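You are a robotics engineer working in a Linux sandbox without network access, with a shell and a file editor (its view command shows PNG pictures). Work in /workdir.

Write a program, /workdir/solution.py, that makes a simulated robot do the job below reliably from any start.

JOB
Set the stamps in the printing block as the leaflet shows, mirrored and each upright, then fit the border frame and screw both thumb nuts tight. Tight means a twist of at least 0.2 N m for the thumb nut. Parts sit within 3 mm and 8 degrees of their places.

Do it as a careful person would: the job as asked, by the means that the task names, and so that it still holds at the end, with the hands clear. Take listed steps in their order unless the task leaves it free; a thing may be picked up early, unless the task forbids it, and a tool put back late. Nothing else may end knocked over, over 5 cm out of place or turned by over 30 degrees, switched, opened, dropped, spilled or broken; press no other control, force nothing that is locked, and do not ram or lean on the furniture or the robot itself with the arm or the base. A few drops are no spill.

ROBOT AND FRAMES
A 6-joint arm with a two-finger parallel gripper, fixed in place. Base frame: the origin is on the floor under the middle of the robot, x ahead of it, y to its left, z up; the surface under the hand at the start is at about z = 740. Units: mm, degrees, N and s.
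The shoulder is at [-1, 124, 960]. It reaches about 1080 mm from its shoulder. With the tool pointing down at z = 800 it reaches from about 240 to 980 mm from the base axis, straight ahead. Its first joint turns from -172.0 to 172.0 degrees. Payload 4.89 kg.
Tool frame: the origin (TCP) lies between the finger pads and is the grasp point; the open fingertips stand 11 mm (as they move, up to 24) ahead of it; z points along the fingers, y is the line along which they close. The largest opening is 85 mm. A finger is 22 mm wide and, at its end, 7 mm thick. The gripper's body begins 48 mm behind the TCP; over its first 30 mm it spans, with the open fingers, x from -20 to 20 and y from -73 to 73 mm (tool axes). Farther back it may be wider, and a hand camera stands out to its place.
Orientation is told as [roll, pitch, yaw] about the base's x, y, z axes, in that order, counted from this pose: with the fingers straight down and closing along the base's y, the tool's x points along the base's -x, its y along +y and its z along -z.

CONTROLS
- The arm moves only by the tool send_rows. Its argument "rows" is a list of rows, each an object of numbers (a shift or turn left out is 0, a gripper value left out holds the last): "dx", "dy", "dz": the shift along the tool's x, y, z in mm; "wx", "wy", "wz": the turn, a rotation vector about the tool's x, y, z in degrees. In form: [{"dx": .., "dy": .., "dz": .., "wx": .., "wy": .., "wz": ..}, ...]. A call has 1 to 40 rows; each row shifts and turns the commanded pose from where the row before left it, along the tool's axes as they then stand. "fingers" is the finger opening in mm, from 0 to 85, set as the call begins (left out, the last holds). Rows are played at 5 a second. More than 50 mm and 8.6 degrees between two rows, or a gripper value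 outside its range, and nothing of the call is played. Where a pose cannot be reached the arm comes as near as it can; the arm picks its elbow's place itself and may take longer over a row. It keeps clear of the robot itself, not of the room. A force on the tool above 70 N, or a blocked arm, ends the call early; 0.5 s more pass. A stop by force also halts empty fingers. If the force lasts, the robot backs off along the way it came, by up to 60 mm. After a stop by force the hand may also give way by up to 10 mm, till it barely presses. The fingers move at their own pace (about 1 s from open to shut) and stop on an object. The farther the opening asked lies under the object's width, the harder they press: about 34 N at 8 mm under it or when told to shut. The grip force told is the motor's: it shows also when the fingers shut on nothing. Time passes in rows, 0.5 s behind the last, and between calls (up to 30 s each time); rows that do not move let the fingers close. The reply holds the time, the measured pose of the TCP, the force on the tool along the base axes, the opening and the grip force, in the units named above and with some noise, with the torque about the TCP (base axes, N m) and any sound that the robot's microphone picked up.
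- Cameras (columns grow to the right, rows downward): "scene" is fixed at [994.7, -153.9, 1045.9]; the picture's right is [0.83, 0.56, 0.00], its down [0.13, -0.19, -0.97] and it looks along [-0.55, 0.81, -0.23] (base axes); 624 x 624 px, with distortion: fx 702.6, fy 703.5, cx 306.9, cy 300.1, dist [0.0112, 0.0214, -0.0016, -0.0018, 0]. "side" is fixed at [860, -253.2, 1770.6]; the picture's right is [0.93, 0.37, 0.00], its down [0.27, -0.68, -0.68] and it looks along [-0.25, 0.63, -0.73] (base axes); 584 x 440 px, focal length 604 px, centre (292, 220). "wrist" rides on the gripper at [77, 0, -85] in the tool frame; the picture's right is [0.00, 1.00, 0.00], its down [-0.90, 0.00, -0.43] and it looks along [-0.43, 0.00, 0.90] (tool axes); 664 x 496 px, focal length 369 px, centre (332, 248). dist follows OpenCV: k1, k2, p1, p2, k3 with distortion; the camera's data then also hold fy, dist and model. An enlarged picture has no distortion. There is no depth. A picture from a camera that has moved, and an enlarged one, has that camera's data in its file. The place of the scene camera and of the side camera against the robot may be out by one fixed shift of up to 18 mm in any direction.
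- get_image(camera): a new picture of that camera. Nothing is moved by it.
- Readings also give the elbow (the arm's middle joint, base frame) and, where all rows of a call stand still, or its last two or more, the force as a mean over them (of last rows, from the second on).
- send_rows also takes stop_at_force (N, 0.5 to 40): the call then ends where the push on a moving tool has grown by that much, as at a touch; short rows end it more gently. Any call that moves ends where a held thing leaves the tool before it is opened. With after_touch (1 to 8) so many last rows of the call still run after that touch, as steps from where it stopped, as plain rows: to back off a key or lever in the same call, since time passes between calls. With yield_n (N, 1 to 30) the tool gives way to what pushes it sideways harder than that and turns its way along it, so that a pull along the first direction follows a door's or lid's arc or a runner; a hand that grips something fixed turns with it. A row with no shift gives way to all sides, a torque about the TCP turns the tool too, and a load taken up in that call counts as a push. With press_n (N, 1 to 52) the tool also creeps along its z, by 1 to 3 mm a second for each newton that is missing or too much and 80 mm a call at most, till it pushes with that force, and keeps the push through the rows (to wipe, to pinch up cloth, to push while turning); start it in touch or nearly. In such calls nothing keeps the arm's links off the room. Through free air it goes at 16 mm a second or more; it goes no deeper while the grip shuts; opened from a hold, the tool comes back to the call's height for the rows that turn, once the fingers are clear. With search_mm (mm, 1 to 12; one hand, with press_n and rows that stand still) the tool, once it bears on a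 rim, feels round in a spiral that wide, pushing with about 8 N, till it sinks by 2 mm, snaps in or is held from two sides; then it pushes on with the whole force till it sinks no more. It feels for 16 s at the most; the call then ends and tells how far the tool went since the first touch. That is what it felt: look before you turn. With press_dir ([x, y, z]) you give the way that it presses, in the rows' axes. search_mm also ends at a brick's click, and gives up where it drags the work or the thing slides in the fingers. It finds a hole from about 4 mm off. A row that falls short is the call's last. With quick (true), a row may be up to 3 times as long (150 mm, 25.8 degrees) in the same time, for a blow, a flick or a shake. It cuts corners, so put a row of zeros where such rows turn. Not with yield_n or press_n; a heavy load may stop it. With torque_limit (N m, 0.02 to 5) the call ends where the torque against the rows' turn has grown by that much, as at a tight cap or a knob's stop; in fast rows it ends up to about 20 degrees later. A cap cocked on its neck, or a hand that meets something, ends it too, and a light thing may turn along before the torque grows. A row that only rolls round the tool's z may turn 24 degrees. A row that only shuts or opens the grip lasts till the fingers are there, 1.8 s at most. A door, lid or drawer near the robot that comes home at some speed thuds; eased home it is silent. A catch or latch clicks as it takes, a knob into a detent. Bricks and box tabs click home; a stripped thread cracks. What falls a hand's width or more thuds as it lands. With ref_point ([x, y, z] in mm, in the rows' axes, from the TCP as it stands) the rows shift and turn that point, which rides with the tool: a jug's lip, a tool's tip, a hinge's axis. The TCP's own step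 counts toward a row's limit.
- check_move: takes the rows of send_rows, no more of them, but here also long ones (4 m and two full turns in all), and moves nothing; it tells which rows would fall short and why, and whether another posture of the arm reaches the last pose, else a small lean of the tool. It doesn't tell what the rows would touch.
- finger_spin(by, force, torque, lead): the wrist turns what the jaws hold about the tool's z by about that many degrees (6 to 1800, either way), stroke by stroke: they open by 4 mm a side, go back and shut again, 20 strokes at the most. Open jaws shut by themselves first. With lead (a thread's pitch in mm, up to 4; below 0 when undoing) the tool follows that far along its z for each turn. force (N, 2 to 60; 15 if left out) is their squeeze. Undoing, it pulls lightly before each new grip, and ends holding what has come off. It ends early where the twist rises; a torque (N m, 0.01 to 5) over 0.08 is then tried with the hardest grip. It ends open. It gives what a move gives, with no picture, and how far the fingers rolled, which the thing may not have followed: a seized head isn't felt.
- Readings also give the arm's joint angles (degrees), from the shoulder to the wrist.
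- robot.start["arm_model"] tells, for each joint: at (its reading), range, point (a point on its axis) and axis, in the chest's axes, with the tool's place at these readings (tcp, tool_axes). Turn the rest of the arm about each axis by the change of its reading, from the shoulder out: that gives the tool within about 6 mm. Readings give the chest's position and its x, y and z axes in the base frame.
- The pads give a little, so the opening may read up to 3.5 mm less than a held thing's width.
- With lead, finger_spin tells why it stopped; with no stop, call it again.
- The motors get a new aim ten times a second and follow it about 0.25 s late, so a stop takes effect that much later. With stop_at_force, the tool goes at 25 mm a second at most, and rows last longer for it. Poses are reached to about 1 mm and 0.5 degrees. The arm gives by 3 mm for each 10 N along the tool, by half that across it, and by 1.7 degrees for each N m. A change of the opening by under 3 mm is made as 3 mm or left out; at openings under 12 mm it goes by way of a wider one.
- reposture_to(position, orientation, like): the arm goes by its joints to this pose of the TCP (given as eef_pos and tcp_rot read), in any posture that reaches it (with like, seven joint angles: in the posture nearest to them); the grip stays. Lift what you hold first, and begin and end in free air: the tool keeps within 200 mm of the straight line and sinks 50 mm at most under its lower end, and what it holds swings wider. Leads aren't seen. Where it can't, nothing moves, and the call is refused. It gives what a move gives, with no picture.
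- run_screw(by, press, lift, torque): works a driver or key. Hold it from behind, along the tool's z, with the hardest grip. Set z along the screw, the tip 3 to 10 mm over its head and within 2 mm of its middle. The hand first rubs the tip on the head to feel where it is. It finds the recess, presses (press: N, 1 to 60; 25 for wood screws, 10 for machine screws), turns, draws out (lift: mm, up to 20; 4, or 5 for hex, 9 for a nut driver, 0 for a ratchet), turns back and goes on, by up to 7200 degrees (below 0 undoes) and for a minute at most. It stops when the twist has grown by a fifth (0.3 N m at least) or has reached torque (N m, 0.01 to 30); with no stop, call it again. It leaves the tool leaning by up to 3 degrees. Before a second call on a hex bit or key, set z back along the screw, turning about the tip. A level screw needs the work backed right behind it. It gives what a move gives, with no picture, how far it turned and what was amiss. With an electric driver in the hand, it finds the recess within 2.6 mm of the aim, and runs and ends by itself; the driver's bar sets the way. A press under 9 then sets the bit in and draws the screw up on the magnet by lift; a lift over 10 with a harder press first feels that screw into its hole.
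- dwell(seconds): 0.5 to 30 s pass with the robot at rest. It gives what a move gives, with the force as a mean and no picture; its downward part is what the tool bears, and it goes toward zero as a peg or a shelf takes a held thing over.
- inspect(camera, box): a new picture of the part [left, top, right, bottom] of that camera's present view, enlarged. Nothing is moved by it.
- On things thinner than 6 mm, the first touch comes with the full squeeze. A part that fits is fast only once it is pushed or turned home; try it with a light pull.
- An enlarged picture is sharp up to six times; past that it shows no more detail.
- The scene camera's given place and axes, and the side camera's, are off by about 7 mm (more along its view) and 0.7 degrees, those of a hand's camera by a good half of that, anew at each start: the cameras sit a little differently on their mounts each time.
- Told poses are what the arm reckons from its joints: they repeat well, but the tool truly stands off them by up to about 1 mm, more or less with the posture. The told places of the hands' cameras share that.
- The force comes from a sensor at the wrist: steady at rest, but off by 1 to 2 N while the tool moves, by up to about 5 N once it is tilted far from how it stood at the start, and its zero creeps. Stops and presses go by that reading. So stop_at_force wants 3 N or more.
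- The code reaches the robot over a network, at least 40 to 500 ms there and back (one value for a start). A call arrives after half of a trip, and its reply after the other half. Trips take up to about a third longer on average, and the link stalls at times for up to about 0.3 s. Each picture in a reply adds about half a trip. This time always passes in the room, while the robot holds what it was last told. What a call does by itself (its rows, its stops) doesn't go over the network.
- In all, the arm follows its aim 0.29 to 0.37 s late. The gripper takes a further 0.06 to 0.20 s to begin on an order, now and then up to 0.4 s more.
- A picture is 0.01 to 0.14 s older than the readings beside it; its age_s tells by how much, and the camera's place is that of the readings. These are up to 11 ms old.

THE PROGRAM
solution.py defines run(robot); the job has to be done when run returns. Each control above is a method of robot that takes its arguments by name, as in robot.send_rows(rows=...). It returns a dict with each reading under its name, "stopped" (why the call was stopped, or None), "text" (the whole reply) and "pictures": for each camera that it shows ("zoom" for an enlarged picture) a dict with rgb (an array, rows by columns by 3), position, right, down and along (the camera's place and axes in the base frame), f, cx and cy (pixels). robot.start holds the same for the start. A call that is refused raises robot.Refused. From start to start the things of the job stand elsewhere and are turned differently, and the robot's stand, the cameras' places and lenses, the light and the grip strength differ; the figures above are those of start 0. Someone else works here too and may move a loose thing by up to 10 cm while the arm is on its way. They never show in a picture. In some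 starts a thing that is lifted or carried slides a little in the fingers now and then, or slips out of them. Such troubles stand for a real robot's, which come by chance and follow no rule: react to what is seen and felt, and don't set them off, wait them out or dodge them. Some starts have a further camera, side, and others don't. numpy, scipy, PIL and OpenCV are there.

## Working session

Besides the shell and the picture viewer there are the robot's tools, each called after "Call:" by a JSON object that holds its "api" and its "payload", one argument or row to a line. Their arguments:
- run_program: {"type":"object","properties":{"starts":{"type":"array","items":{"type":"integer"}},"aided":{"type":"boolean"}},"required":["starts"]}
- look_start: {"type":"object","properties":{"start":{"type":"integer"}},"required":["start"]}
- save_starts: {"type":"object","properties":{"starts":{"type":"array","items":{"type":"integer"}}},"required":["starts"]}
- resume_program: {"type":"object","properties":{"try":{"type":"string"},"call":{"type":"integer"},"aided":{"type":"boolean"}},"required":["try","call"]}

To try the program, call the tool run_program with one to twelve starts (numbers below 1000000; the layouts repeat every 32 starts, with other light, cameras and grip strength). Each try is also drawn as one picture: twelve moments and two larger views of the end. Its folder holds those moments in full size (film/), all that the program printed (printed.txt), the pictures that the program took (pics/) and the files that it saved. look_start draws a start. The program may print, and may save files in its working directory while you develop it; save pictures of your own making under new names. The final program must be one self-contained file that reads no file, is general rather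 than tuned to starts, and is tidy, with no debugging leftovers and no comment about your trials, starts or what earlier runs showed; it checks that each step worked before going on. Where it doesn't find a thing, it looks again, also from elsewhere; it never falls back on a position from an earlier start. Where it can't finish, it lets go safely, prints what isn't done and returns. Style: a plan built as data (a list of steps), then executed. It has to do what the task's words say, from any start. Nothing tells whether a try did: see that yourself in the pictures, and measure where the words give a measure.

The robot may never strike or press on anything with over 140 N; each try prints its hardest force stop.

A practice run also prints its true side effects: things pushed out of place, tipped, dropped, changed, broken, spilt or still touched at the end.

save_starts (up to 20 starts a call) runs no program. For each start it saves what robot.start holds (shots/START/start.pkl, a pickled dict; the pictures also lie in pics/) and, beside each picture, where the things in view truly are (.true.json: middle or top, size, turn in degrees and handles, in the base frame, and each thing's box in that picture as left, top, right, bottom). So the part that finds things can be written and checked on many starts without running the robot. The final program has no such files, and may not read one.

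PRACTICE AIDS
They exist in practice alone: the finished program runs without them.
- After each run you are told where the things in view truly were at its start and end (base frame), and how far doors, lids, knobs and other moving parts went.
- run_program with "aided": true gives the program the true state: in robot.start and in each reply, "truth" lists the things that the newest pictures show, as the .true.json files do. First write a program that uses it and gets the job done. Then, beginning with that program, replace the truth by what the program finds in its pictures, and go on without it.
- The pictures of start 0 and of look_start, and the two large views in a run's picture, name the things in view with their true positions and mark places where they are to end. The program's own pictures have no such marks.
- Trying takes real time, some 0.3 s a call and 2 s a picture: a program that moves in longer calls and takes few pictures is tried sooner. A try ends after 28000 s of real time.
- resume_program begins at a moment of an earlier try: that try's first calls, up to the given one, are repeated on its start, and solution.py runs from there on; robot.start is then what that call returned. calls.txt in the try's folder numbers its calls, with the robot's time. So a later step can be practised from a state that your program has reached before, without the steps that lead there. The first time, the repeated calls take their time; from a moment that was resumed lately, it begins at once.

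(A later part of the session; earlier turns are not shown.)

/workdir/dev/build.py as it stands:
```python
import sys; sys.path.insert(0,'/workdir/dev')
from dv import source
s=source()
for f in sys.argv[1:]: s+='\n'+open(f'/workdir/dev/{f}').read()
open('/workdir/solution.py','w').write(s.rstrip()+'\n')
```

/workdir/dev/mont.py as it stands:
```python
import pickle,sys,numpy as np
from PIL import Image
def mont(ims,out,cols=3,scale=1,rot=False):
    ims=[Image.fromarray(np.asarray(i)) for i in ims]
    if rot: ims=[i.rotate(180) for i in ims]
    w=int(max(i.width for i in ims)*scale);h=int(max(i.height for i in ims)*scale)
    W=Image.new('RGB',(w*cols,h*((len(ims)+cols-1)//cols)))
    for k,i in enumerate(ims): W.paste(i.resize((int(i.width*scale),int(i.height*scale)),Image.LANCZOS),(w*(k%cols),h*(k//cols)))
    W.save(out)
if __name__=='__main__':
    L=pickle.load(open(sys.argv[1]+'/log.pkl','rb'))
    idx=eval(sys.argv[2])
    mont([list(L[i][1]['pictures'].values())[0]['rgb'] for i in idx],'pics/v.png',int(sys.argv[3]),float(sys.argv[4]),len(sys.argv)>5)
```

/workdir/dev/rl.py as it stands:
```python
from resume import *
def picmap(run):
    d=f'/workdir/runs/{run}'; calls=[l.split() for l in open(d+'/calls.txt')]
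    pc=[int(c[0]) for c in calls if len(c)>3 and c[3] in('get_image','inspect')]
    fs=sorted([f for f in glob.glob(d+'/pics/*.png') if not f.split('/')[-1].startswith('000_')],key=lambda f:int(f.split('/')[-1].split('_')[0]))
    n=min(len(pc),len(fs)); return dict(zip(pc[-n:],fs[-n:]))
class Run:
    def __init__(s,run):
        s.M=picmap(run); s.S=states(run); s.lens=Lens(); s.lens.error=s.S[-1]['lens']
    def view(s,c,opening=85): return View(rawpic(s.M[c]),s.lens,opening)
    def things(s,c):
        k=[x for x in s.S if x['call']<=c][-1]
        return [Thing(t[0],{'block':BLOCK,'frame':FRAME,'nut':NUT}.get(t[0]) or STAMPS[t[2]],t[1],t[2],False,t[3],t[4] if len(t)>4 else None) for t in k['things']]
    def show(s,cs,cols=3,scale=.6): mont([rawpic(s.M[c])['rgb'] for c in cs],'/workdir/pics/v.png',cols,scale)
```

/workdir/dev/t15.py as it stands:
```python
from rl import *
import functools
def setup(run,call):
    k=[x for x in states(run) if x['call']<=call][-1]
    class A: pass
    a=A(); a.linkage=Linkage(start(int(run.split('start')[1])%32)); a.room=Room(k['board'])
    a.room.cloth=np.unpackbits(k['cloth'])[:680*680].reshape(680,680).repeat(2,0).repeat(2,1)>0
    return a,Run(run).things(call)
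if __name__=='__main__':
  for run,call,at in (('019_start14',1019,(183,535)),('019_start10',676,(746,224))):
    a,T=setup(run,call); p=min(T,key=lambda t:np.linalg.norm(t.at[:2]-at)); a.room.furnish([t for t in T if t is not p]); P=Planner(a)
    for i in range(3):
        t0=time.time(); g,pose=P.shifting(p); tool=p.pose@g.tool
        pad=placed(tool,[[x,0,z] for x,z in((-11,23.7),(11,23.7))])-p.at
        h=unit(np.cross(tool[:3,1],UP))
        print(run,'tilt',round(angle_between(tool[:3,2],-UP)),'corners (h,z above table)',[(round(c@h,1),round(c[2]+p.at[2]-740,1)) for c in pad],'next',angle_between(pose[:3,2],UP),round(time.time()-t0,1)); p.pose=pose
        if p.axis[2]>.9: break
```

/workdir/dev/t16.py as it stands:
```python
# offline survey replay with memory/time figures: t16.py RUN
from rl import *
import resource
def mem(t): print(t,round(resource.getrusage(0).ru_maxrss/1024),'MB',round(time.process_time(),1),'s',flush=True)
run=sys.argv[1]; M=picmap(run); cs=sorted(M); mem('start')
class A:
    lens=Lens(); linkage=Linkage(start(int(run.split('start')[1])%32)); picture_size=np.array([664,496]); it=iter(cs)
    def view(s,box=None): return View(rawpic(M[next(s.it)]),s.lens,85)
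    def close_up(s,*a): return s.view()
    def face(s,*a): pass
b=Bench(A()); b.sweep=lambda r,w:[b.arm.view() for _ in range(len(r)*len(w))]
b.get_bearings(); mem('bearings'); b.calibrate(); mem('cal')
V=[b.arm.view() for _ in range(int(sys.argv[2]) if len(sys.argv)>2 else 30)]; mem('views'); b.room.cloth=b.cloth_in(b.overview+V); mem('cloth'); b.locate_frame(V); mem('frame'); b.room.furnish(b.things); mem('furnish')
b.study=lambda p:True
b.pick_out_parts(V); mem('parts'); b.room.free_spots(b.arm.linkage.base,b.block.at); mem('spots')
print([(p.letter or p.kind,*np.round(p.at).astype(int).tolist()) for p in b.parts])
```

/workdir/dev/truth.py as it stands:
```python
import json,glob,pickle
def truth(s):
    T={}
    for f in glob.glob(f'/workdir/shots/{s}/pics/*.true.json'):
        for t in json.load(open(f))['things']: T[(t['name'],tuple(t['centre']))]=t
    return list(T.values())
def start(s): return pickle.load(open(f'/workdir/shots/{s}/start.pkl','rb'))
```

```bash
cd /workdir; python3 dev/build.py; python3 -c "import solution"
```

```text
(no output)
```

Call:
{"api": "run_program", "payload": {
  "starts": [3,5,7,12,6,10,16,17,18,20,21,22],
  "aided": true
}}

```text
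start 3: the program ran to its end; ended at 1641 s after 869 calls; force stops 0; side effects: none; picture: runs/020_start3/film.png
truly, at the start (base frame, mm): printing block middle [453.0, 394.0, 761.0], turned 154.0 degrees; letter y stamp middle [788.0, 367.0, 761.0], turned -53.0 degrees; letter o stamp middle [340.0, 651.0, 761.0], turned 132.0 degrees; letter u stamp middle [750.0, 378.0, 761.0], turned -50.0 degrees; flower stamp middle [217.0, 714.0, 749.0], turned -123.0 degrees; letter a stamp middle [430.0, 701.0, 761.0], turned 135.0 degrees; letter r stamp middle [694.0, 268.0, 761.0], turned 81.0 degrees; letter e stamp middle [735.0, 464.0, 761.0], turned -176.0 degrees; letter i stamp middle [650.0, 289.0, 761.0], turned 73.0 degrees; letter n stamp middle [800.0, 282.0, 761.0], turned 75.0 degrees; letter v stamp middle [246.0, 516.0, 753.0], turned -39.0 degrees; letter i stamp middle [283.0, 655.0, 761.0], turned 176.0 degrees; letter t stamp middle [366.0, 752.0, 761.0], turned -7.0 degrees; letter e stamp middle [290.0, 767.0, 749.0], turned -13.0 degrees; letter d stamp middle [725.0, 206.0, 761.0], turned 16.0 degrees; border frame middle [567.0, 525.0, 756.0], turned -45.0 degrees
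truly, at the end (base frame, mm): printing block middle [453.0, 394.0, 761.0], turned 154.0 degrees; letter y stamp middle [386.0, 404.0, 767.0], turned 154.0 degrees; letter o stamp middle [406.0, 395.0, 767.0], turned 154.0 degrees; letter u stamp middle [425.0, 385.0, 767.0], turned 154.0 degrees; flower stamp middle [444.0, 376.0, 767.0], turned -116.0 degrees; letter a stamp middle [464.0, 366.0, 767.0], turned 154.0 degrees; letter r stamp middle [483.0, 357.0, 767.0], turned 154.0 degrees; letter e stamp middle [503.0, 347.0, 767.0], turned 154.0 degrees; letter i stamp middle [404.0, 440.0, 767.0], turned -26.0 degrees; letter n stamp middle [423.0, 430.0, 767.0], turned 154.0 degrees; letter v stamp middle [443.0, 421.0, 767.0], turned 154.0 degrees; letter i stamp middle [462.0, 412.0, 767.0], turned 154.0 degrees; letter t stamp middle [481.0, 402.0, 767.0], turned 154.0 degrees; letter e stamp middle [502.0, 393.0, 767.0], turned 154.0 degrees; letter d stamp middle [520.0, 383.0, 767.0], turned 154.0 degrees; border frame middle [453.0, 394.0, 771.0], turned 154.0 degrees
All steps are done.

start 5: the program ran to its end; ended at 1682 s after 884 calls; force stops 0; side effects: none; picture: runs/020_start5/film.png
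truly, at the start (base frame, mm): printing block middle [524.0, 341.0, 758.0], turned -145.0 degrees; letter y stamp middle [914.0, 338.0, 761.0], turned 5.0 degrees; letter o stamp middle [485.0, 791.0, 761.0], turned -126.0 degrees; letter u stamp middle [841.0, 308.0, 761.0], turned 168.0 degrees; flower stamp middle [375.0, 550.0, 761.0], turned 55.0 degrees; letter a stamp middle [548.0, 681.0, 761.0], turned -43.0 degrees; letter r stamp middle [735.0, 357.0, 761.0], turned 72.0 degrees; letter e stamp middle [802.0, 562.0, 761.0], turned 51.0 degrees; letter i stamp middle [776.0, 284.0, 761.0], turned 154.0 degrees; letter n stamp middle [904.0, 417.0, 761.0], turned -130.0 degrees; letter v stamp middle [418.0, 713.0, 761.0], turned 67.0 degrees; letter i stamp middle [499.0, 741.0, 761.0], turned -37.0 degrees; letter t stamp middle [305.0, 685.0, 761.0], turned -132.0 degrees; letter e stamp middle [336.0, 593.0, 761.0], turned 96.0 degrees; letter d stamp middle [839.0, 390.0, 761.0], turned 71.0 degrees; border frame middle [673.0, 560.0, 756.0], turned -45.0 degrees
truly, at the end (base frame, mm): printing block middle [523.0, 341.0, 758.0], turned -145.0 degrees; letter y stamp middle [481.0, 287.0, 761.0], turned -145.0 degrees; letter o stamp middle [499.0, 300.0, 762.0], turned 35.0 degrees; letter u stamp middle [517.0, 312.0, 762.0], turned -145.0 degrees; flower stamp middle [534.0, 324.0, 763.0], turned 35.0 degrees; letter a stamp middle [552.0, 336.0, 764.0], turned -145.0 degrees; letter r stamp middle [570.0, 349.0, 765.0], turned -145.0 degrees; letter e stamp middle [547.0, 382.0, 765.0], turned -145.0 degrees; letter i stamp middle [458.0, 320.0, 761.0], turned 35.0 degrees; letter n stamp middle [476.0, 333.0, 762.0], turned -145.0 degrees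; letter v stamp middle [494.0, 345.0, 763.0], turned -145.0 degrees; letter i stamp middle [512.0, 358.0, 763.0], turned -144.0 degrees; letter t stamp middle [530.0, 370.0, 764.0], turned -145.0 degrees; letter e stamp middle [588.0, 362.0, 765.0], turned -145.0 degrees; letter d stamp middle [564.0, 394.0, 766.0], turned -145.0 degrees; border frame middle [523.0, 341.0, 768.0], turned -145.0 degrees
All steps are done.

start 7: the program ran to its end; ended at 1466 s after 814 calls; force stops 0; side effects: none; picture: runs/020_start7/film.png
truly, at the start (base frame, mm): printing block middle [461.0, 419.0, 761.0], turned -45.0 degrees; letter y stamp middle [748.0, 187.0, 749.0], turned -175.0 degrees; letter o stamp middle [316.0, 788.0, 753.0], turned -50.0 degrees; letter u stamp middle [478.0, 282.0, 753.0], turned -114.0 degrees; flower stamp middle [361.0, 706.0, 761.0], turned 76.0 degrees; letter a stamp middle [421.0, 632.0, 761.0], turned -116.0 degrees; letter r stamp middle [760.0, 312.0, 761.0], turned 170.0 degrees; letter e stamp middle [702.0, 517.0, 761.0], turned 21.0 degrees; letter i stamp middle [624.0, 264.0, 761.0], turned 27.0 degrees; letter n stamp middle [805.0, 347.0, 761.0], turned 29.0 degrees; letter v stamp middle [299.0, 499.0, 761.0], turned 6.0 degrees; letter i stamp middle [196.0, 600.0, 761.0], turned -132.0 degrees; letter t stamp middle [301.0, 704.0, 761.0], turned -44.0 degrees; letter e stamp middle [232.0, 569.0, 761.0], turned -46.0 degrees; letter d stamp middle [674.0, 196.0, 761.0], turned -149.0 degrees; border frame middle [589.0, 507.0, 756.0], turned 138.0 degrees
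truly, at the end (base frame, mm): printing block middle [461.0, 418.0, 761.0], turned -45.0 degrees; letter y stamp middle [521.0, 386.0, 767.0], turned -45.0 degrees; letter o stamp middle [505.0, 402.0, 767.0], turned -45.0 degrees; letter u stamp middle [490.0, 417.0, 767.0], turned -45.0 degrees; flower stamp middle [474.0, 432.0, 767.0], turned 135.0 degrees; letter a stamp middle [460.0, 448.0, 767.0], turned -45.0 degrees; letter r stamp middle [445.0, 463.0, 767.0], turned -45.0 degrees; letter e stamp middle [416.0, 435.0, 767.0], turned -45.0 degrees; letter i stamp middle [493.0, 358.0, 767.0], turned 135.0 degrees; letter n stamp middle [477.0, 373.0, 767.0], turned -44.0 degrees; letter v stamp middle [462.0, 389.0, 767.0], turned -45.0 degrees; letter i stamp middle [447.0, 404.0, 767.0], turned -45.0 degrees; letter t stamp middle [431.0, 419.0, 767.0], turned -45.0 degrees; letter e stamp middle [429.0, 478.0, 767.0], turned -45.0 degrees; letter d stamp middle [401.0, 450.0, 767.0], turned -45.0 degrees; border frame middle [460.0, 418.0, 771.0], turned 135.0 degrees
All steps are done.

start 12: the program ran to its end; ended at 1652 s after 787 calls; force stops 0; side effects: none; picture: runs/020_start12/film.png
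truly, at the start (base frame, mm): printing block middle [427.0, 407.0, 758.0], turned 54.0 degrees; letter y stamp middle [815.0, 426.0, 761.0], turned 73.0 degrees; letter o stamp middle [397.0, 715.0, 761.0], turned 135.0 degrees; letter u stamp middle [769.0, 328.0, 761.0], turned -4.0 degrees; flower stamp middle [384.0, 807.0, 761.0], turned -176.0 degrees; letter a stamp middle [517.0, 723.0, 761.0], turned -23.0 degrees; letter r stamp middle [757.0, 266.0, 761.0], turned -111.0 degrees; letter e stamp middle [695.0, 605.0, 761.0], turned 32.0 degrees; letter i stamp middle [837.0, 325.0, 761.0], turned -48.0 degrees; letter n stamp middle [698.0, 262.0, 761.0], turned 37.0 degrees; letter v stamp middle [350.0, 682.0, 761.0], turned 14.0 degrees; letter i stamp middle [313.0, 600.0, 761.0], turned 133.0 degrees; letter t stamp middle [308.0, 747.0, 761.0], turned 42.0 degrees; letter e stamp middle [332.0, 805.0, 753.0], turned 174.0 degrees; letter d stamp middle [568.0, 315.0, 761.0], turned -16.0 degrees; border frame middle [602.0, 560.0, 756.0], turned -45.0 degrees
truly, at the end (base frame, mm): printing block middle [427.0, 405.0, 758.0], turned 54.0 degrees; letter y stamp middle [448.0, 469.0, 767.0], turned 54.0 degrees; letter o stamp middle [435.0, 452.0, 766.0], turned -126.0 degrees; letter u stamp middle [423.0, 434.0, 765.0], turned 54.0 degrees; flower stamp middle [410.0, 417.0, 764.0], turned -36.0 degrees; letter a stamp middle [397.0, 400.0, 763.0], turned 54.0 degrees; letter r stamp middle [385.0, 382.0, 762.0], turned 54.0 degrees; letter e stamp middle [417.0, 359.0, 763.0], turned 54.0 degrees; letter i stamp middle [481.0, 445.0, 767.0], turned 54.0 degrees; letter n stamp middle [468.0, 428.0, 766.0], turned 54.0 degrees; letter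 v stamp middle [455.0, 411.0, 765.0], turned 54.0 degrees; letter i stamp middle [443.0, 393.0, 764.0], turned -126.0 degrees; letter t stamp middle [430.0, 375.0, 763.0], turned 54.0 degrees; letter e stamp middle [372.0, 364.0, 761.0], turned 54.0 degrees; letter d stamp middle [404.0, 340.0, 762.0], turned 54.0 degrees; border frame middle [426.0, 404.0, 769.0], turned 53.0 degrees
All steps are done.

start 6: the program ran to its end; ended at 2219 s after 1154 calls; force stops 0; side effects: none; picture: runs/020_start6/film.png
truly, at the start (base frame, mm): printing block middle [355.0, 525.0, 761.0], turned -45.0 degrees; letter y stamp middle [672.0, 353.0, 761.0], turned 134.0 degrees; letter o stamp middle [217.0, 834.0, 761.0], turned -135.0 degrees; letter u stamp middle [629.0, 307.0, 761.0], turned -28.0 degrees; flower stamp middle [159.0, 601.0, 753.0], turned -171.0 degrees; letter a stamp middle [361.0, 651.0, 761.0], turned -4.0 degrees; letter r stamp middle [566.0, 314.0, 761.0], turned 101.0 degrees; letter e stamp middle [551.0, 544.0, 761.0], turned -121.0 degrees; letter i stamp middle [487.0, 421.0, 761.0], turned -18.0 degrees; letter n stamp middle [588.0, 278.0, 761.0], turned -166.0 degrees; letter v stamp middle [103.0, 658.0, 749.0], turned 22.0 degrees; letter i stamp middle [250.0, 852.0, 761.0], turned 85.0 degrees; letter t stamp middle [177.0, 815.0, 761.0], turned 91.0 degrees; letter e stamp middle [240.0, 813.0, 761.0], turned 44.0 degrees; letter d stamp middle [527.0, 343.0, 761.0], turned 143.0 degrees; border frame middle [422.0, 730.0, 756.0], turned -40.0 degrees
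truly, at the end (base frame, mm): printing block middle [355.0, 524.0, 761.0], turned -45.0 degrees; letter y stamp middle [415.0, 492.0, 767.0], turned -45.0 degrees; letter o stamp middle [399.0, 508.0, 767.0], turned 135.0 degrees; letter u stamp middle [384.0, 524.0, 767.0], turned -45.0 degrees; flower stamp middle [369.0, 538.0, 767.0], turned -135.0 degrees; letter a stamp middle [354.0, 554.0, 767.0], turned -45.0 degrees; letter r stamp middle [338.0, 569.0, 767.0], turned -45.0 degrees; letter e stamp middle [324.0, 584.0, 767.0], turned -45.0 degrees; letter i stamp middle [385.0, 464.0, 767.0], turned -45.0 degrees; letter n stamp middle [371.0, 479.0, 767.0], turned -45.0 degrees; letter v stamp middle [355.0, 495.0, 767.0], turned -45.0 degrees; letter i stamp middle [340.0, 510.0, 767.0], turned 135.0 degrees; letter t stamp middle [325.0, 526.0, 767.0], turned -45.0 degrees; letter e stamp middle [310.0, 540.0, 767.0], turned -45.0 degrees; letter d stamp middle [295.0, 557.0, 767.0], turned -45.0 degrees; border frame middle [356.0, 525.0, 771.0], turned 135.0 degrees
set the stamp A in row 1, pocket 3: the stamp is no longer where it was
set the stamp V in row 2, pocket 5: no stamp for this step is to be seen
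screw the right thumb nut tight: the nut doesn't catch the thread
All steps are done.

start 10: the program ran to its end; ended at 1616 s after 815 calls; force stops 0; side effects: none; picture: runs/020_start10/film.png
truly, at the start (base frame, mm): printing block middle [478.0, 383.0, 759.0], turned 48.0 degrees; letter y stamp middle [824.0, 363.0, 761.0], turned 33.0 degrees; letter o stamp middle [297.0, 583.0, 761.0], turned 63.0 degrees; letter u stamp middle [794.0, 308.0, 753.0], turned 152.0 degrees; flower stamp middle [351.0, 816.0, 761.0], turned 69.0 degrees; letter a stamp middle [504.0, 767.0, 761.0], turned -97.0 degrees; letter r stamp middle [652.0, 342.0, 761.0], turned 94.0 degrees; letter e stamp middle [691.0, 482.0, 761.0], turned -102.0 degrees; letter i stamp middle [736.0, 305.0, 761.0], turned 134.0 degrees; letter n stamp middle [707.0, 385.0, 761.0], turned -59.0 degrees; letter v stamp middle [428.0, 790.0, 761.0], turned 7.0 degrees; letter i stamp middle [323.0, 609.0, 761.0], turned 91.0 degrees; letter t stamp middle [264.0, 637.0, 761.0], turned 80.0 degrees; letter e stamp middle [218.0, 649.0, 761.0], turned -173.0 degrees; letter d stamp middle [691.0, 325.0, 761.0], turned 33.0 degrees; border frame middle [567.0, 595.0, 756.0], turned -45.0 degrees
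truly, at the end (base frame, mm): printing block middle [477.0, 383.0, 759.0], turned 47.0 degrees; letter y stamp middle [506.0, 444.0, 766.0], turned 48.0 degrees; letter o stamp middle [491.0, 429.0, 766.0], turned -131.0 degrees; letter u stamp middle [476.0, 412.0, 765.0], turned 47.0 degrees; flower stamp middle [462.0, 396.0, 765.0], turned -132.0 degrees; letter a stamp middle [447.0, 380.0, 764.0], turned 48.0 degrees; letter r stamp middle [432.0, 364.0, 764.0], turned 48.0 degrees; letter e stamp middle [418.0, 349.0, 764.0], turned 48.0 degrees; letter i stamp middle [535.0, 417.0, 766.0], turned -132.0 degrees; letter n stamp middle [521.0, 401.0, 766.0], turned 48.0 degrees; letter v stamp middle [506.0, 385.0, 765.0], turned 47.0 degrees; letter i stamp middle [491.0, 369.0, 765.0], turned -131.0 degrees; letter t stamp middle [477.0, 352.0, 764.0], turned 48.0 degrees; letter e stamp middle [462.0, 337.0, 764.0], turned 48.0 degrees; letter d stamp middle [448.0, 322.0, 764.0], turned 47.0 degrees; border frame middle [477.0, 382.0, 769.0], turned -132.0 degrees
All steps are done.

start 16: the program ran to its end; ended at 1847 s after 1000 calls; force stops 0; side effects: none; picture: runs/020_start16/film.png
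truly, at the start (base frame, mm): printing block middle [439.0, 466.0, 758.0], turned 136.0 degrees; letter y stamp middle [793.0, 366.0, 761.0], turned -8.0 degrees; letter o stamp middle [446.0, 870.0, 761.0], turned 101.0 degrees; letter u stamp middle [684.0, 324.0, 761.0], turned 139.0 degrees; flower stamp middle [339.0, 745.0, 761.0], turned -128.0 degrees; letter a stamp middle [492.0, 833.0, 761.0], turned 136.0 degrees; letter r stamp middle [849.0, 449.0, 761.0], turned -158.0 degrees; letter e stamp middle [754.0, 490.0, 761.0], turned -128.0 degrees; letter i stamp middle [839.0, 406.0, 761.0], turned 124.0 degrees; letter n stamp middle [792.0, 468.0, 761.0], turned 70.0 degrees; letter v stamp middle [281.0, 598.0, 749.0], turned -33.0 degrees; letter i stamp middle [392.0, 742.0, 761.0], turned 156.0 degrees; letter t stamp middle [296.0, 815.0, 761.0], turned -39.0 degrees; letter e stamp middle [250.0, 639.0, 749.0], turned -107.0 degrees; letter d stamp middle [731.0, 276.0, 761.0], turned -73.0 degrees; border frame middle [602.0, 631.0, 756.0], turned -45.0 degrees
truly, at the end (base frame, mm): printing block middle [438.0, 465.0, 758.0], turned 136.0 degrees; letter y stamp middle [378.0, 495.0, 762.0], turned 136.0 degrees; letter o stamp middle [393.0, 480.0, 762.0], turned -44.0 degrees; letter u stamp middle [408.0, 465.0, 762.0], turned 136.0 degrees; flower stamp middle [424.0, 449.0, 762.0], turned -134.0 degrees; letter a stamp middle [439.0, 434.0, 762.0], turned 136.0 degrees; letter r stamp middle [454.0, 420.0, 762.0], turned 135.0 degrees; letter e stamp middle [470.0, 404.0, 762.0], turned 136.0 degrees; letter i stamp middle [406.0, 524.0, 765.0], turned -44.0 degrees; letter n stamp middle [421.0, 509.0, 765.0], turned 136.0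 degrees; letter v stamp middle [436.0, 493.0, 765.0], turned 136.0 degrees; letter i stamp middle [452.0, 479.0, 765.0], turned -44.0 degrees; letter t stamp middle [468.0, 464.0, 765.0], turned 136.0 degrees; letter e stamp middle [482.0, 449.0, 765.0], turned 135.0 degrees; letter d stamp middle [498.0, 433.0, 765.0], turned 135.0 degrees; border frame middle [438.0, 463.0, 768.0], turned -44.0 degrees
set the stamp N in row 2, pocket 6: the fingers didn't close properly on the stamp
All steps are done.

start 17: the program ran to its end; ended at 1955 s after 914 calls; force stops 0; side effects: none; picture: runs/020_start17/film.png
truly, at the start (base frame, mm): printing block middle [461.0, 489.0, 761.0], turned -45.0 degrees; letter y stamp middle [655.0, 285.0, 761.0], turned -64.0 degrees; letter o stamp middle [394.0, 757.0, 761.0], turned 167.0 degrees; letter u stamp middle [602.0, 354.0, 761.0], turned -58.0 degrees; flower stamp middle [301.0, 700.0, 761.0], turned -135.0 degrees; letter a stamp middle [479.0, 730.0, 761.0], turned 80.0 degrees; letter r stamp middle [678.0, 254.0, 761.0], turned 14.0 degrees; letter e stamp middle [725.0, 559.0, 761.0], turned 170.0 degrees; letter i stamp middle [800.0, 383.0, 761.0], turned 46.0 degrees; letter n stamp middle [757.0, 256.0, 749.0], turned -116.0 degrees; letter v stamp middle [268.0, 674.0, 761.0], turned 108.0 degrees; letter i stamp middle [374.0, 825.0, 761.0], turned -173.0 degrees; letter t stamp middle [281.0, 600.0, 761.0], turned -21.0 degrees; letter e stamp middle [295.0, 843.0, 749.0], turned 83.0 degrees; letter d stamp middle [742.0, 420.0, 761.0], turned 176.0 degrees; border frame middle [567.0, 595.0, 756.0], turned -45.0 degrees
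truly, at the end (base frame, mm): printing block middle [461.0, 489.0, 761.0], turned -45.0 degrees; letter y stamp middle [521.0, 458.0, 767.0], turned -45.0 degrees; letter o stamp middle [506.0, 473.0, 767.0], turned -45.0 degrees; letter u stamp middle [490.0, 488.0, 767.0], turned -45.0 degrees; flower stamp middle [475.0, 503.0, 767.0], turned -45.0 degrees; letter a stamp middle [460.0, 518.0, 767.0], turned -45.0 degrees; letter r stamp middle [445.0, 534.0, 767.0], turned -45.0 degrees; letter e stamp middle [430.0, 549.0, 767.0], turned -45.0 degrees; letter i stamp middle [447.0, 475.0, 767.0], turned 135.0 degrees; letter n stamp middle [478.0, 444.0, 767.0], turned -45.0 degrees; letter v stamp middle [462.0, 460.0, 767.0], turned -45.0 degrees; letter i stamp middle [493.0, 429.0, 767.0], turned -45.0 degrees; letter t stamp middle [431.0, 490.0, 767.0], turned -45.0 degrees; letter e stamp middle [416.0, 506.0, 767.0], turned -45.0 degrees; letter d stamp middle [401.0, 521.0, 767.0], turned -45.0 degrees; border frame middle [460.0, 489.0, 771.0], turned 135.0 degrees
All steps are done.

start 18: the program ran to its end; ended at 1655 s after 924 calls; force stops 0; side effects: none; picture: runs/020_start18/film.png
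truly, at the start (base frame, mm): printing block middle [227.0, 495.0, 758.0], turned 44.0 degrees; letter y stamp middle [677.0, 485.0, 761.0], turned 29.0 degrees; letter o stamp middle [189.0, 795.0, 761.0], turned 49.0 degrees; letter u stamp middle [669.0, 311.0, 749.0], turned 130.0 degrees; flower stamp middle [129.0, 677.0, 761.0], turned 55.0 degrees; letter a stamp middle [322.0, 781.0, 761.0], turned -136.0 degrees; letter r stamp middle [699.0, 422.0, 761.0], turned -101.0 degrees; letter e stamp middle [646.0, 552.0, 761.0], turned -60.0 degrees; letter i stamp middle [554.0, 318.0, 761.0], turned 131.0 degrees; letter n stamp middle [589.0, 376.0, 761.0], turned 92.0 degrees; letter v stamp middle [212.0, 658.0, 761.0], turned -77.0 degrees; letter i stamp middle [155.0, 609.0, 753.0], turned 115.0 degrees; letter t stamp middle [298.0, 843.0, 761.0], turned 98.0 degrees; letter e stamp middle [177.0, 860.0, 753.0], turned -133.0 degrees; letter d stamp middle [635.0, 470.0, 761.0], turned 95.0 degrees; border frame middle [461.0, 631.0, 756.0], turned -45.0 degrees
truly, at the end (base frame, mm): printing block middle [227.0, 494.0, 758.0], turned 44.0 degrees; letter y stamp middle [259.0, 553.0, 765.0], turned 44.0 degrees; letter o stamp middle [244.0, 538.0, 765.0], turned 44.0 degrees; letter u stamp middle [229.0, 522.0, 764.0], turned 44.0 degrees; flower stamp middle [213.0, 508.0, 763.0], turned 134.0 degrees; letter a stamp middle [198.0, 493.0, 762.0], turned 44.0 degrees; letter r stamp middle [182.0, 478.0, 762.0], turned 44.0 degrees; letter e stamp middle [210.0, 449.0, 762.0], turned 44.0 degrees; letter i stamp middle [288.0, 524.0, 765.0], turned 44.0 degrees; letter n stamp middle [272.0, 509.0, 765.0], turned 44.0 degrees; letter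 v stamp middle [257.0, 495.0, 764.0], turned 44.0 degrees; letter i stamp middle [242.0, 479.0, 763.0], turned 44.0 degrees; letter t stamp middle [226.0, 464.0, 762.0], turned 44.0 degrees; letter e stamp middle [167.0, 463.0, 761.0], turned 44.0 degrees; letter d stamp middle [194.0, 434.0, 761.0], turned 44.0 degrees; border frame middle [227.0, 494.0, 768.0], turned 44.0 degrees
set the stamp * in row 1, pocket 4: the fingers didn't close properly on the stamp
All steps are done.

start 20: the program ran to its end; ended at 1889 s after 1102 calls; force stops 0; side effects: none; picture: runs/020_start20/film.png
truly, at the start (base frame, mm): printing block middle [390.0, 560.0, 761.0], turned -45.0 degrees; letter y stamp middle [680.0, 481.0, 761.0], turned -23.0 degrees; letter o stamp middle [218.0, 925.0, 749.0], turned -93.0 degrees; letter u stamp middle [653.0, 443.0, 761.0], turned -147.0 degrees; flower stamp middle [171.0, 823.0, 761.0], turned 94.0 degrees; letter a stamp middle [392.0, 805.0, 761.0], turned 110.0 degrees; letter r stamp middle [624.0, 474.0, 761.0], turned 81.0 degrees; letter e stamp middle [578.0, 704.0, 761.0], turned 10.0 degrees; letter i stamp middle [698.0, 421.0, 761.0], turned 80.0 degrees; letter n stamp middle [598.0, 450.0, 761.0], turned -131.0 degrees; letter v stamp middle [108.0, 805.0, 749.0], turned -156.0 degrees; letter i stamp middle [288.0, 753.0, 761.0], turned 91.0 degrees; letter t stamp middle [212.0, 645.0, 761.0], turned -125.0 degrees; letter e stamp middle [242.0, 682.0, 761.0], turned -95.0 degrees; letter d stamp middle [742.0, 470.0, 761.0], turned -165.0 degrees; border frame middle [496.0, 666.0, 756.0], turned -45.0 degrees
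truly, at the end (base frame, mm): printing block middle [390.0, 560.0, 761.0], turned -45.0 degrees; letter y stamp middle [449.0, 528.0, 767.0], turned -45.0 degrees; letter o stamp middle [434.0, 543.0, 767.0], turned -45.0 degrees; letter u stamp middle [419.0, 558.0, 767.0], turned -45.0 degrees; flower stamp middle [404.0, 574.0, 767.0], turned 135.0 degrees; letter a stamp middle [389.0, 589.0, 767.0], turned -45.0 degrees; letter r stamp middle [373.0, 604.0, 767.0], turned -45.0 degrees; letter e stamp middle [345.0, 576.0, 767.0], turned -45.0 degrees; letter i stamp middle [375.0, 545.0, 767.0], turned 135.0 degrees; letter n stamp middle [406.0, 515.0, 767.0], turned -45.0 degrees; letter v stamp middle [391.0, 531.0, 767.0], turned -45.0 degrees; letter i stamp middle [421.0, 500.0, 767.0], turned 135.0 degrees; letter t stamp middle [361.0, 561.0, 767.0], turned -45.0 degrees; letter e stamp middle [358.0, 620.0, 767.0], turned -45.0 degrees; letter d stamp middle [329.0, 591.0, 767.0], turned -45.0 degrees; border frame middle [389.0, 560.0, 771.0], turned 135.0 degrees
set the stamp E in row 1, pocket 1: the fingers didn't close properly on the stamp
set the stamp E in row 2, pocket 2: the hand stopped on its way (stopped in row 6: the held thing left the tool; the commanded pose is now the measured one)
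set the stamp V in row 2, pocket 5: no stamp for this step is to be seen
All steps are done.

start 21: the program ran to its end; ended at 1666 s after 928 calls; force stops 0; side effects: none; picture: runs/020_start21/film.png
truly, at the start (base frame, mm): printing block middle [369.0, 538.0, 759.0], turned -137.0 degrees; letter y stamp middle [725.0, 419.0, 761.0], turned -58.0 degrees; letter o stamp middle [330.0, 767.0, 761.0], turned 89.0 degrees; letter u stamp middle [588.0, 498.0, 761.0], turned 178.0 degrees; flower stamp middle [243.0, 650.0, 749.0], turned 98.0 degrees; letter a stamp middle [439.0, 767.0, 761.0], turned -158.0 degrees; letter r stamp middle [851.0, 427.0, 749.0], turned -24.0 degrees; letter e stamp middle [728.0, 588.0, 761.0], turned 71.0 degrees; letter i stamp middle [612.0, 399.0, 761.0], turned 84.0 degrees; letter n stamp middle [713.0, 339.0, 761.0], turned 66.0 degrees; letter v stamp middle [349.0, 888.0, 761.0], turned 100.0 degrees; letter i stamp middle [190.0, 748.0, 761.0], turned 124.0 degrees; letter t stamp middle [306.0, 810.0, 761.0], turned 133.0 degrees; letter e stamp middle [405.0, 848.0, 761.0], turned -167.0 degrees; letter d stamp middle [752.0, 449.0, 761.0], turned -13.0 degrees; border frame middle [567.0, 666.0, 756.0], turned -45.0 degrees
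truly, at the end (base frame, mm): printing block middle [368.0, 538.0, 758.0], turned -137.0 degrees; letter y stamp middle [335.0, 478.0, 761.0], turned -137.0 degrees; letter o stamp middle [350.0, 493.0, 762.0], turned -136.0 degrees; letter u stamp middle [366.0, 508.0, 763.0], turned -137.0 degrees; flower stamp middle [382.0, 522.0, 764.0], turned 133.0 degrees; letter a stamp middle [397.0, 538.0, 765.0], turned -137.0 degrees; letter r stamp middle [413.0, 553.0, 766.0], turned -137.0 degrees; letter e stamp middle [428.0, 567.0, 767.0], turned -137.0 degrees; letter i stamp middle [354.0, 552.0, 764.0], turned 43.0 degrees; letter n stamp middle [322.0, 523.0, 762.0], turned -136.0 degrees; letter v stamp middle [338.0, 537.0, 763.0], turned -137.0 degrees; letter i stamp middle [307.0, 507.0, 762.0], turned 44.0 degrees; letter t stamp middle [369.0, 567.0, 765.0], turned -137.0 degrees; letter e stamp middle [386.0, 581.0, 766.0], turned -136.0 degrees; letter d stamp middle [401.0, 597.0, 767.0], turned -137.0 degrees; border frame middle [367.0, 538.0, 769.0], turned 43.0 degrees
All steps are done.

start 22: the program ran to its end; ended at 1818 s after 1027 calls; force stops 0; side effects: none; picture: runs/020_start22/film.png
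truly, at the start (base frame, mm): printing block middle [461.0, 560.0, 761.0], turned -45.0 degrees; letter y stamp middle [771.0, 338.0, 749.0], turned -107.0 degrees; letter o stamp middle [452.0, 880.0, 761.0], turned -119.0 degrees; letter u stamp middle [654.0, 359.0, 761.0], turned -68.0 degrees; flower stamp middle [266.0, 772.0, 761.0], turned -30.0 degrees; letter a stamp middle [445.0, 794.0, 761.0], turned 136.0 degrees; letter r stamp middle [757.0, 417.0, 761.0], turned -137.0 degrees; letter e stamp middle [703.0, 670.0, 761.0], turned -124.0 degrees; letter i stamp middle [778.0, 458.0, 761.0], turned 28.0 degrees; letter n stamp middle [624.0, 413.0, 761.0], turned -119.0 degrees; letter v stamp middle [372.0, 858.0, 761.0], turned 153.0 degrees; letter i stamp middle [348.0, 806.0, 761.0], turned 94.0 degrees; letter t stamp middle [317.0, 712.0, 761.0], turned 167.0 degrees; letter e stamp middle [366.0, 706.0, 761.0], turned 66.0 degrees; letter d stamp middle [683.0, 327.0, 761.0], turned -56.0 degrees; border frame middle [594.0, 649.0, 756.0], turned -48.0 degrees
truly, at the end (base frame, mm): printing block middle [461.0, 560.0, 761.0], turned -45.0 degrees; letter y stamp middle [521.0, 528.0, 767.0], turned -45.0 degrees; letter o stamp middle [506.0, 543.0, 767.0], turned -45.0 degrees; letter u stamp middle [490.0, 559.0, 767.0], turned -45.0 degrees; flower stamp middle [476.0, 574.0, 767.0], turned 135.0 degrees; letter a stamp middle [460.0, 589.0, 767.0], turned -45.0 degrees; letter r stamp middle [444.0, 605.0, 767.0], turned -45.0 degrees; letter e stamp middle [416.0, 576.0, 767.0], turned -45.0 degrees; letter i stamp middle [447.0, 546.0, 767.0], turned 135.0 degrees; letter n stamp middle [477.0, 515.0, 767.0], turned -45.0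 degrees; letter v stamp middle [462.0, 531.0, 767.0], turned -45.0 degrees; letter i stamp middle [492.0, 500.0, 767.0], turned 135.0 degrees; letter t stamp middle [431.0, 561.0, 767.0], turned -45.0 degrees; letter e stamp middle [429.0, 620.0, 767.0], turned -45.0 degrees; letter d stamp middle [401.0, 592.0, 767.0], turned -45.0 degrees; border frame middle [462.0, 560.0, 771.0], turned 135.0 degrees
set the stamp I in row 2, pocket 7: the hand stopped on its way (stopped in row 7: the held thing left the tool; the commanded pose is now the measured one)
All steps are done.
```

```bash
cd /workdir; ls; wc -l src/* solution.py; cat dev/build.py dev/dv.py
```

```text
dev
pics
runs
shots
solution.py
src
start0
summ.py
    34 src/glyphs.txt
   325 src/p1_geometry.py
   146 src/p2_fit.py
   307 src/p3_find.py
   317 src/p4_arm.py
   299 src/p5_bench.py
   150 src/p6_grasp.py
   407 src/p7_work.py
  1984 solution.py
  3969 total
import sys; sys.path.insert(0,'/workdir/dev')
from dv import source
s=source()
for f in sys.argv[1:]: s+='\n'+open(f'/workdir/dev/{f}').read()
open('/workdir/solution.py','w').write(s.rstrip()+'\n')
import sys,glob,json,pickle,time,os
sys.path.insert(0,'/workdir/dev')
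from PIL import Image
from mont import mont
from truth import truth,start
def source(upto=9):
    s=''.join(open(f).read() for f in sorted(glob.glob('/workdir/src/p*.py')) if int(os.path.basename(f)[1])<=upto)
    g=open('/workdir/src/glyphs.txt').read().strip() if os.path.exists('/workdir/src/glyphs.txt') else 'GLYPHS = {}'
    return s.replace('#GLYPHS#',g)
open('/tmp/_sol.py','w').write(source())
exec(compile(source(),'/tmp/_sol.py','exec'))
np.set_printoptions(precision=2,suppress=True,linewidth=170)
SURV=[1,3,4,7,9,10,13,14,19,24,29,31]
def rawpic(f):
    p=json.load(open(f[:-3]+'json'));p={k:np.array(v) if isinstance(v,list) else v for k,v in p.items()};p['rgb']=np.array(Image.open(f).convert('RGB'));return p
def loadpics(run):
    d=f'/workdir/runs/{run}';tags=json.load(open(d+'/tags.json'))
    fs=[f for f in sorted(glob.glob(d+'/pics/*.png')) if not f.split('/')[-1].startswith('000_')]
    return [(t,rawpic(f)) for t,f in zip(tags,fs)]
def loadlog(run): return [(t,list(r['pictures'].values())[0],r['arm']) for t,r in pickle.load(open(f'/workdir/runs/{run}/log.pkl','rb'))]
def newlens(c=np.zeros(6)):
    l=Lens(); l.error=twisted(np.eye(4),np.array(c,float)); return l
def tw(T): return np.r_[T[:3,3],spin_of(T[:3,:3])]
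def rgb_of(c): return np.clip(np.exp(c)-16,0,255).astype(np.uint8)
def overlay(view,items,centre=None,half=None,out=400,hand=False,others=()):
    I=rgb_of(view.colour*COLOUR_UNIT); M=np.array([[1.,0,0],[0,1,0]]); size=tuple(view.size)
    if centre is not None:
        c=view.project(centre); k=out/2/(half*view.focal/np.linalg.norm(view.eye-centre)); M=np.array([[-k,0,out/2+k*c[0]],[0,-k,out/2+k*c[1]]]); size=(out,out)
    I=cv2.warpAffine(I,M,size,flags=cv2.INTER_CUBIC)
    f=lambda X:view.project(X)@M[:,:2].T+M[:,2]
    for shape,pose in items:
        e=visible_edges(shape,pose,view.eye); X=placed(pose,e['at'])
        if len(X):
          for q in f(X[view.shows(X,others)]): cv2.circle(I,(int(q[0]*16),int(q[1]*16)),16,(0,255,255),-1,cv2.LINE_AA,4)
    if hand:
        for s in view.hand.solids:
            C=placed(view.tool,s.corners)
            if placed(inverse(view.pose),C)[:,2].min()>5: cv2.polylines(I,[cv2.convexHull(f(C).astype(np.int32))],True,(255,0,255),1)
    return I
```

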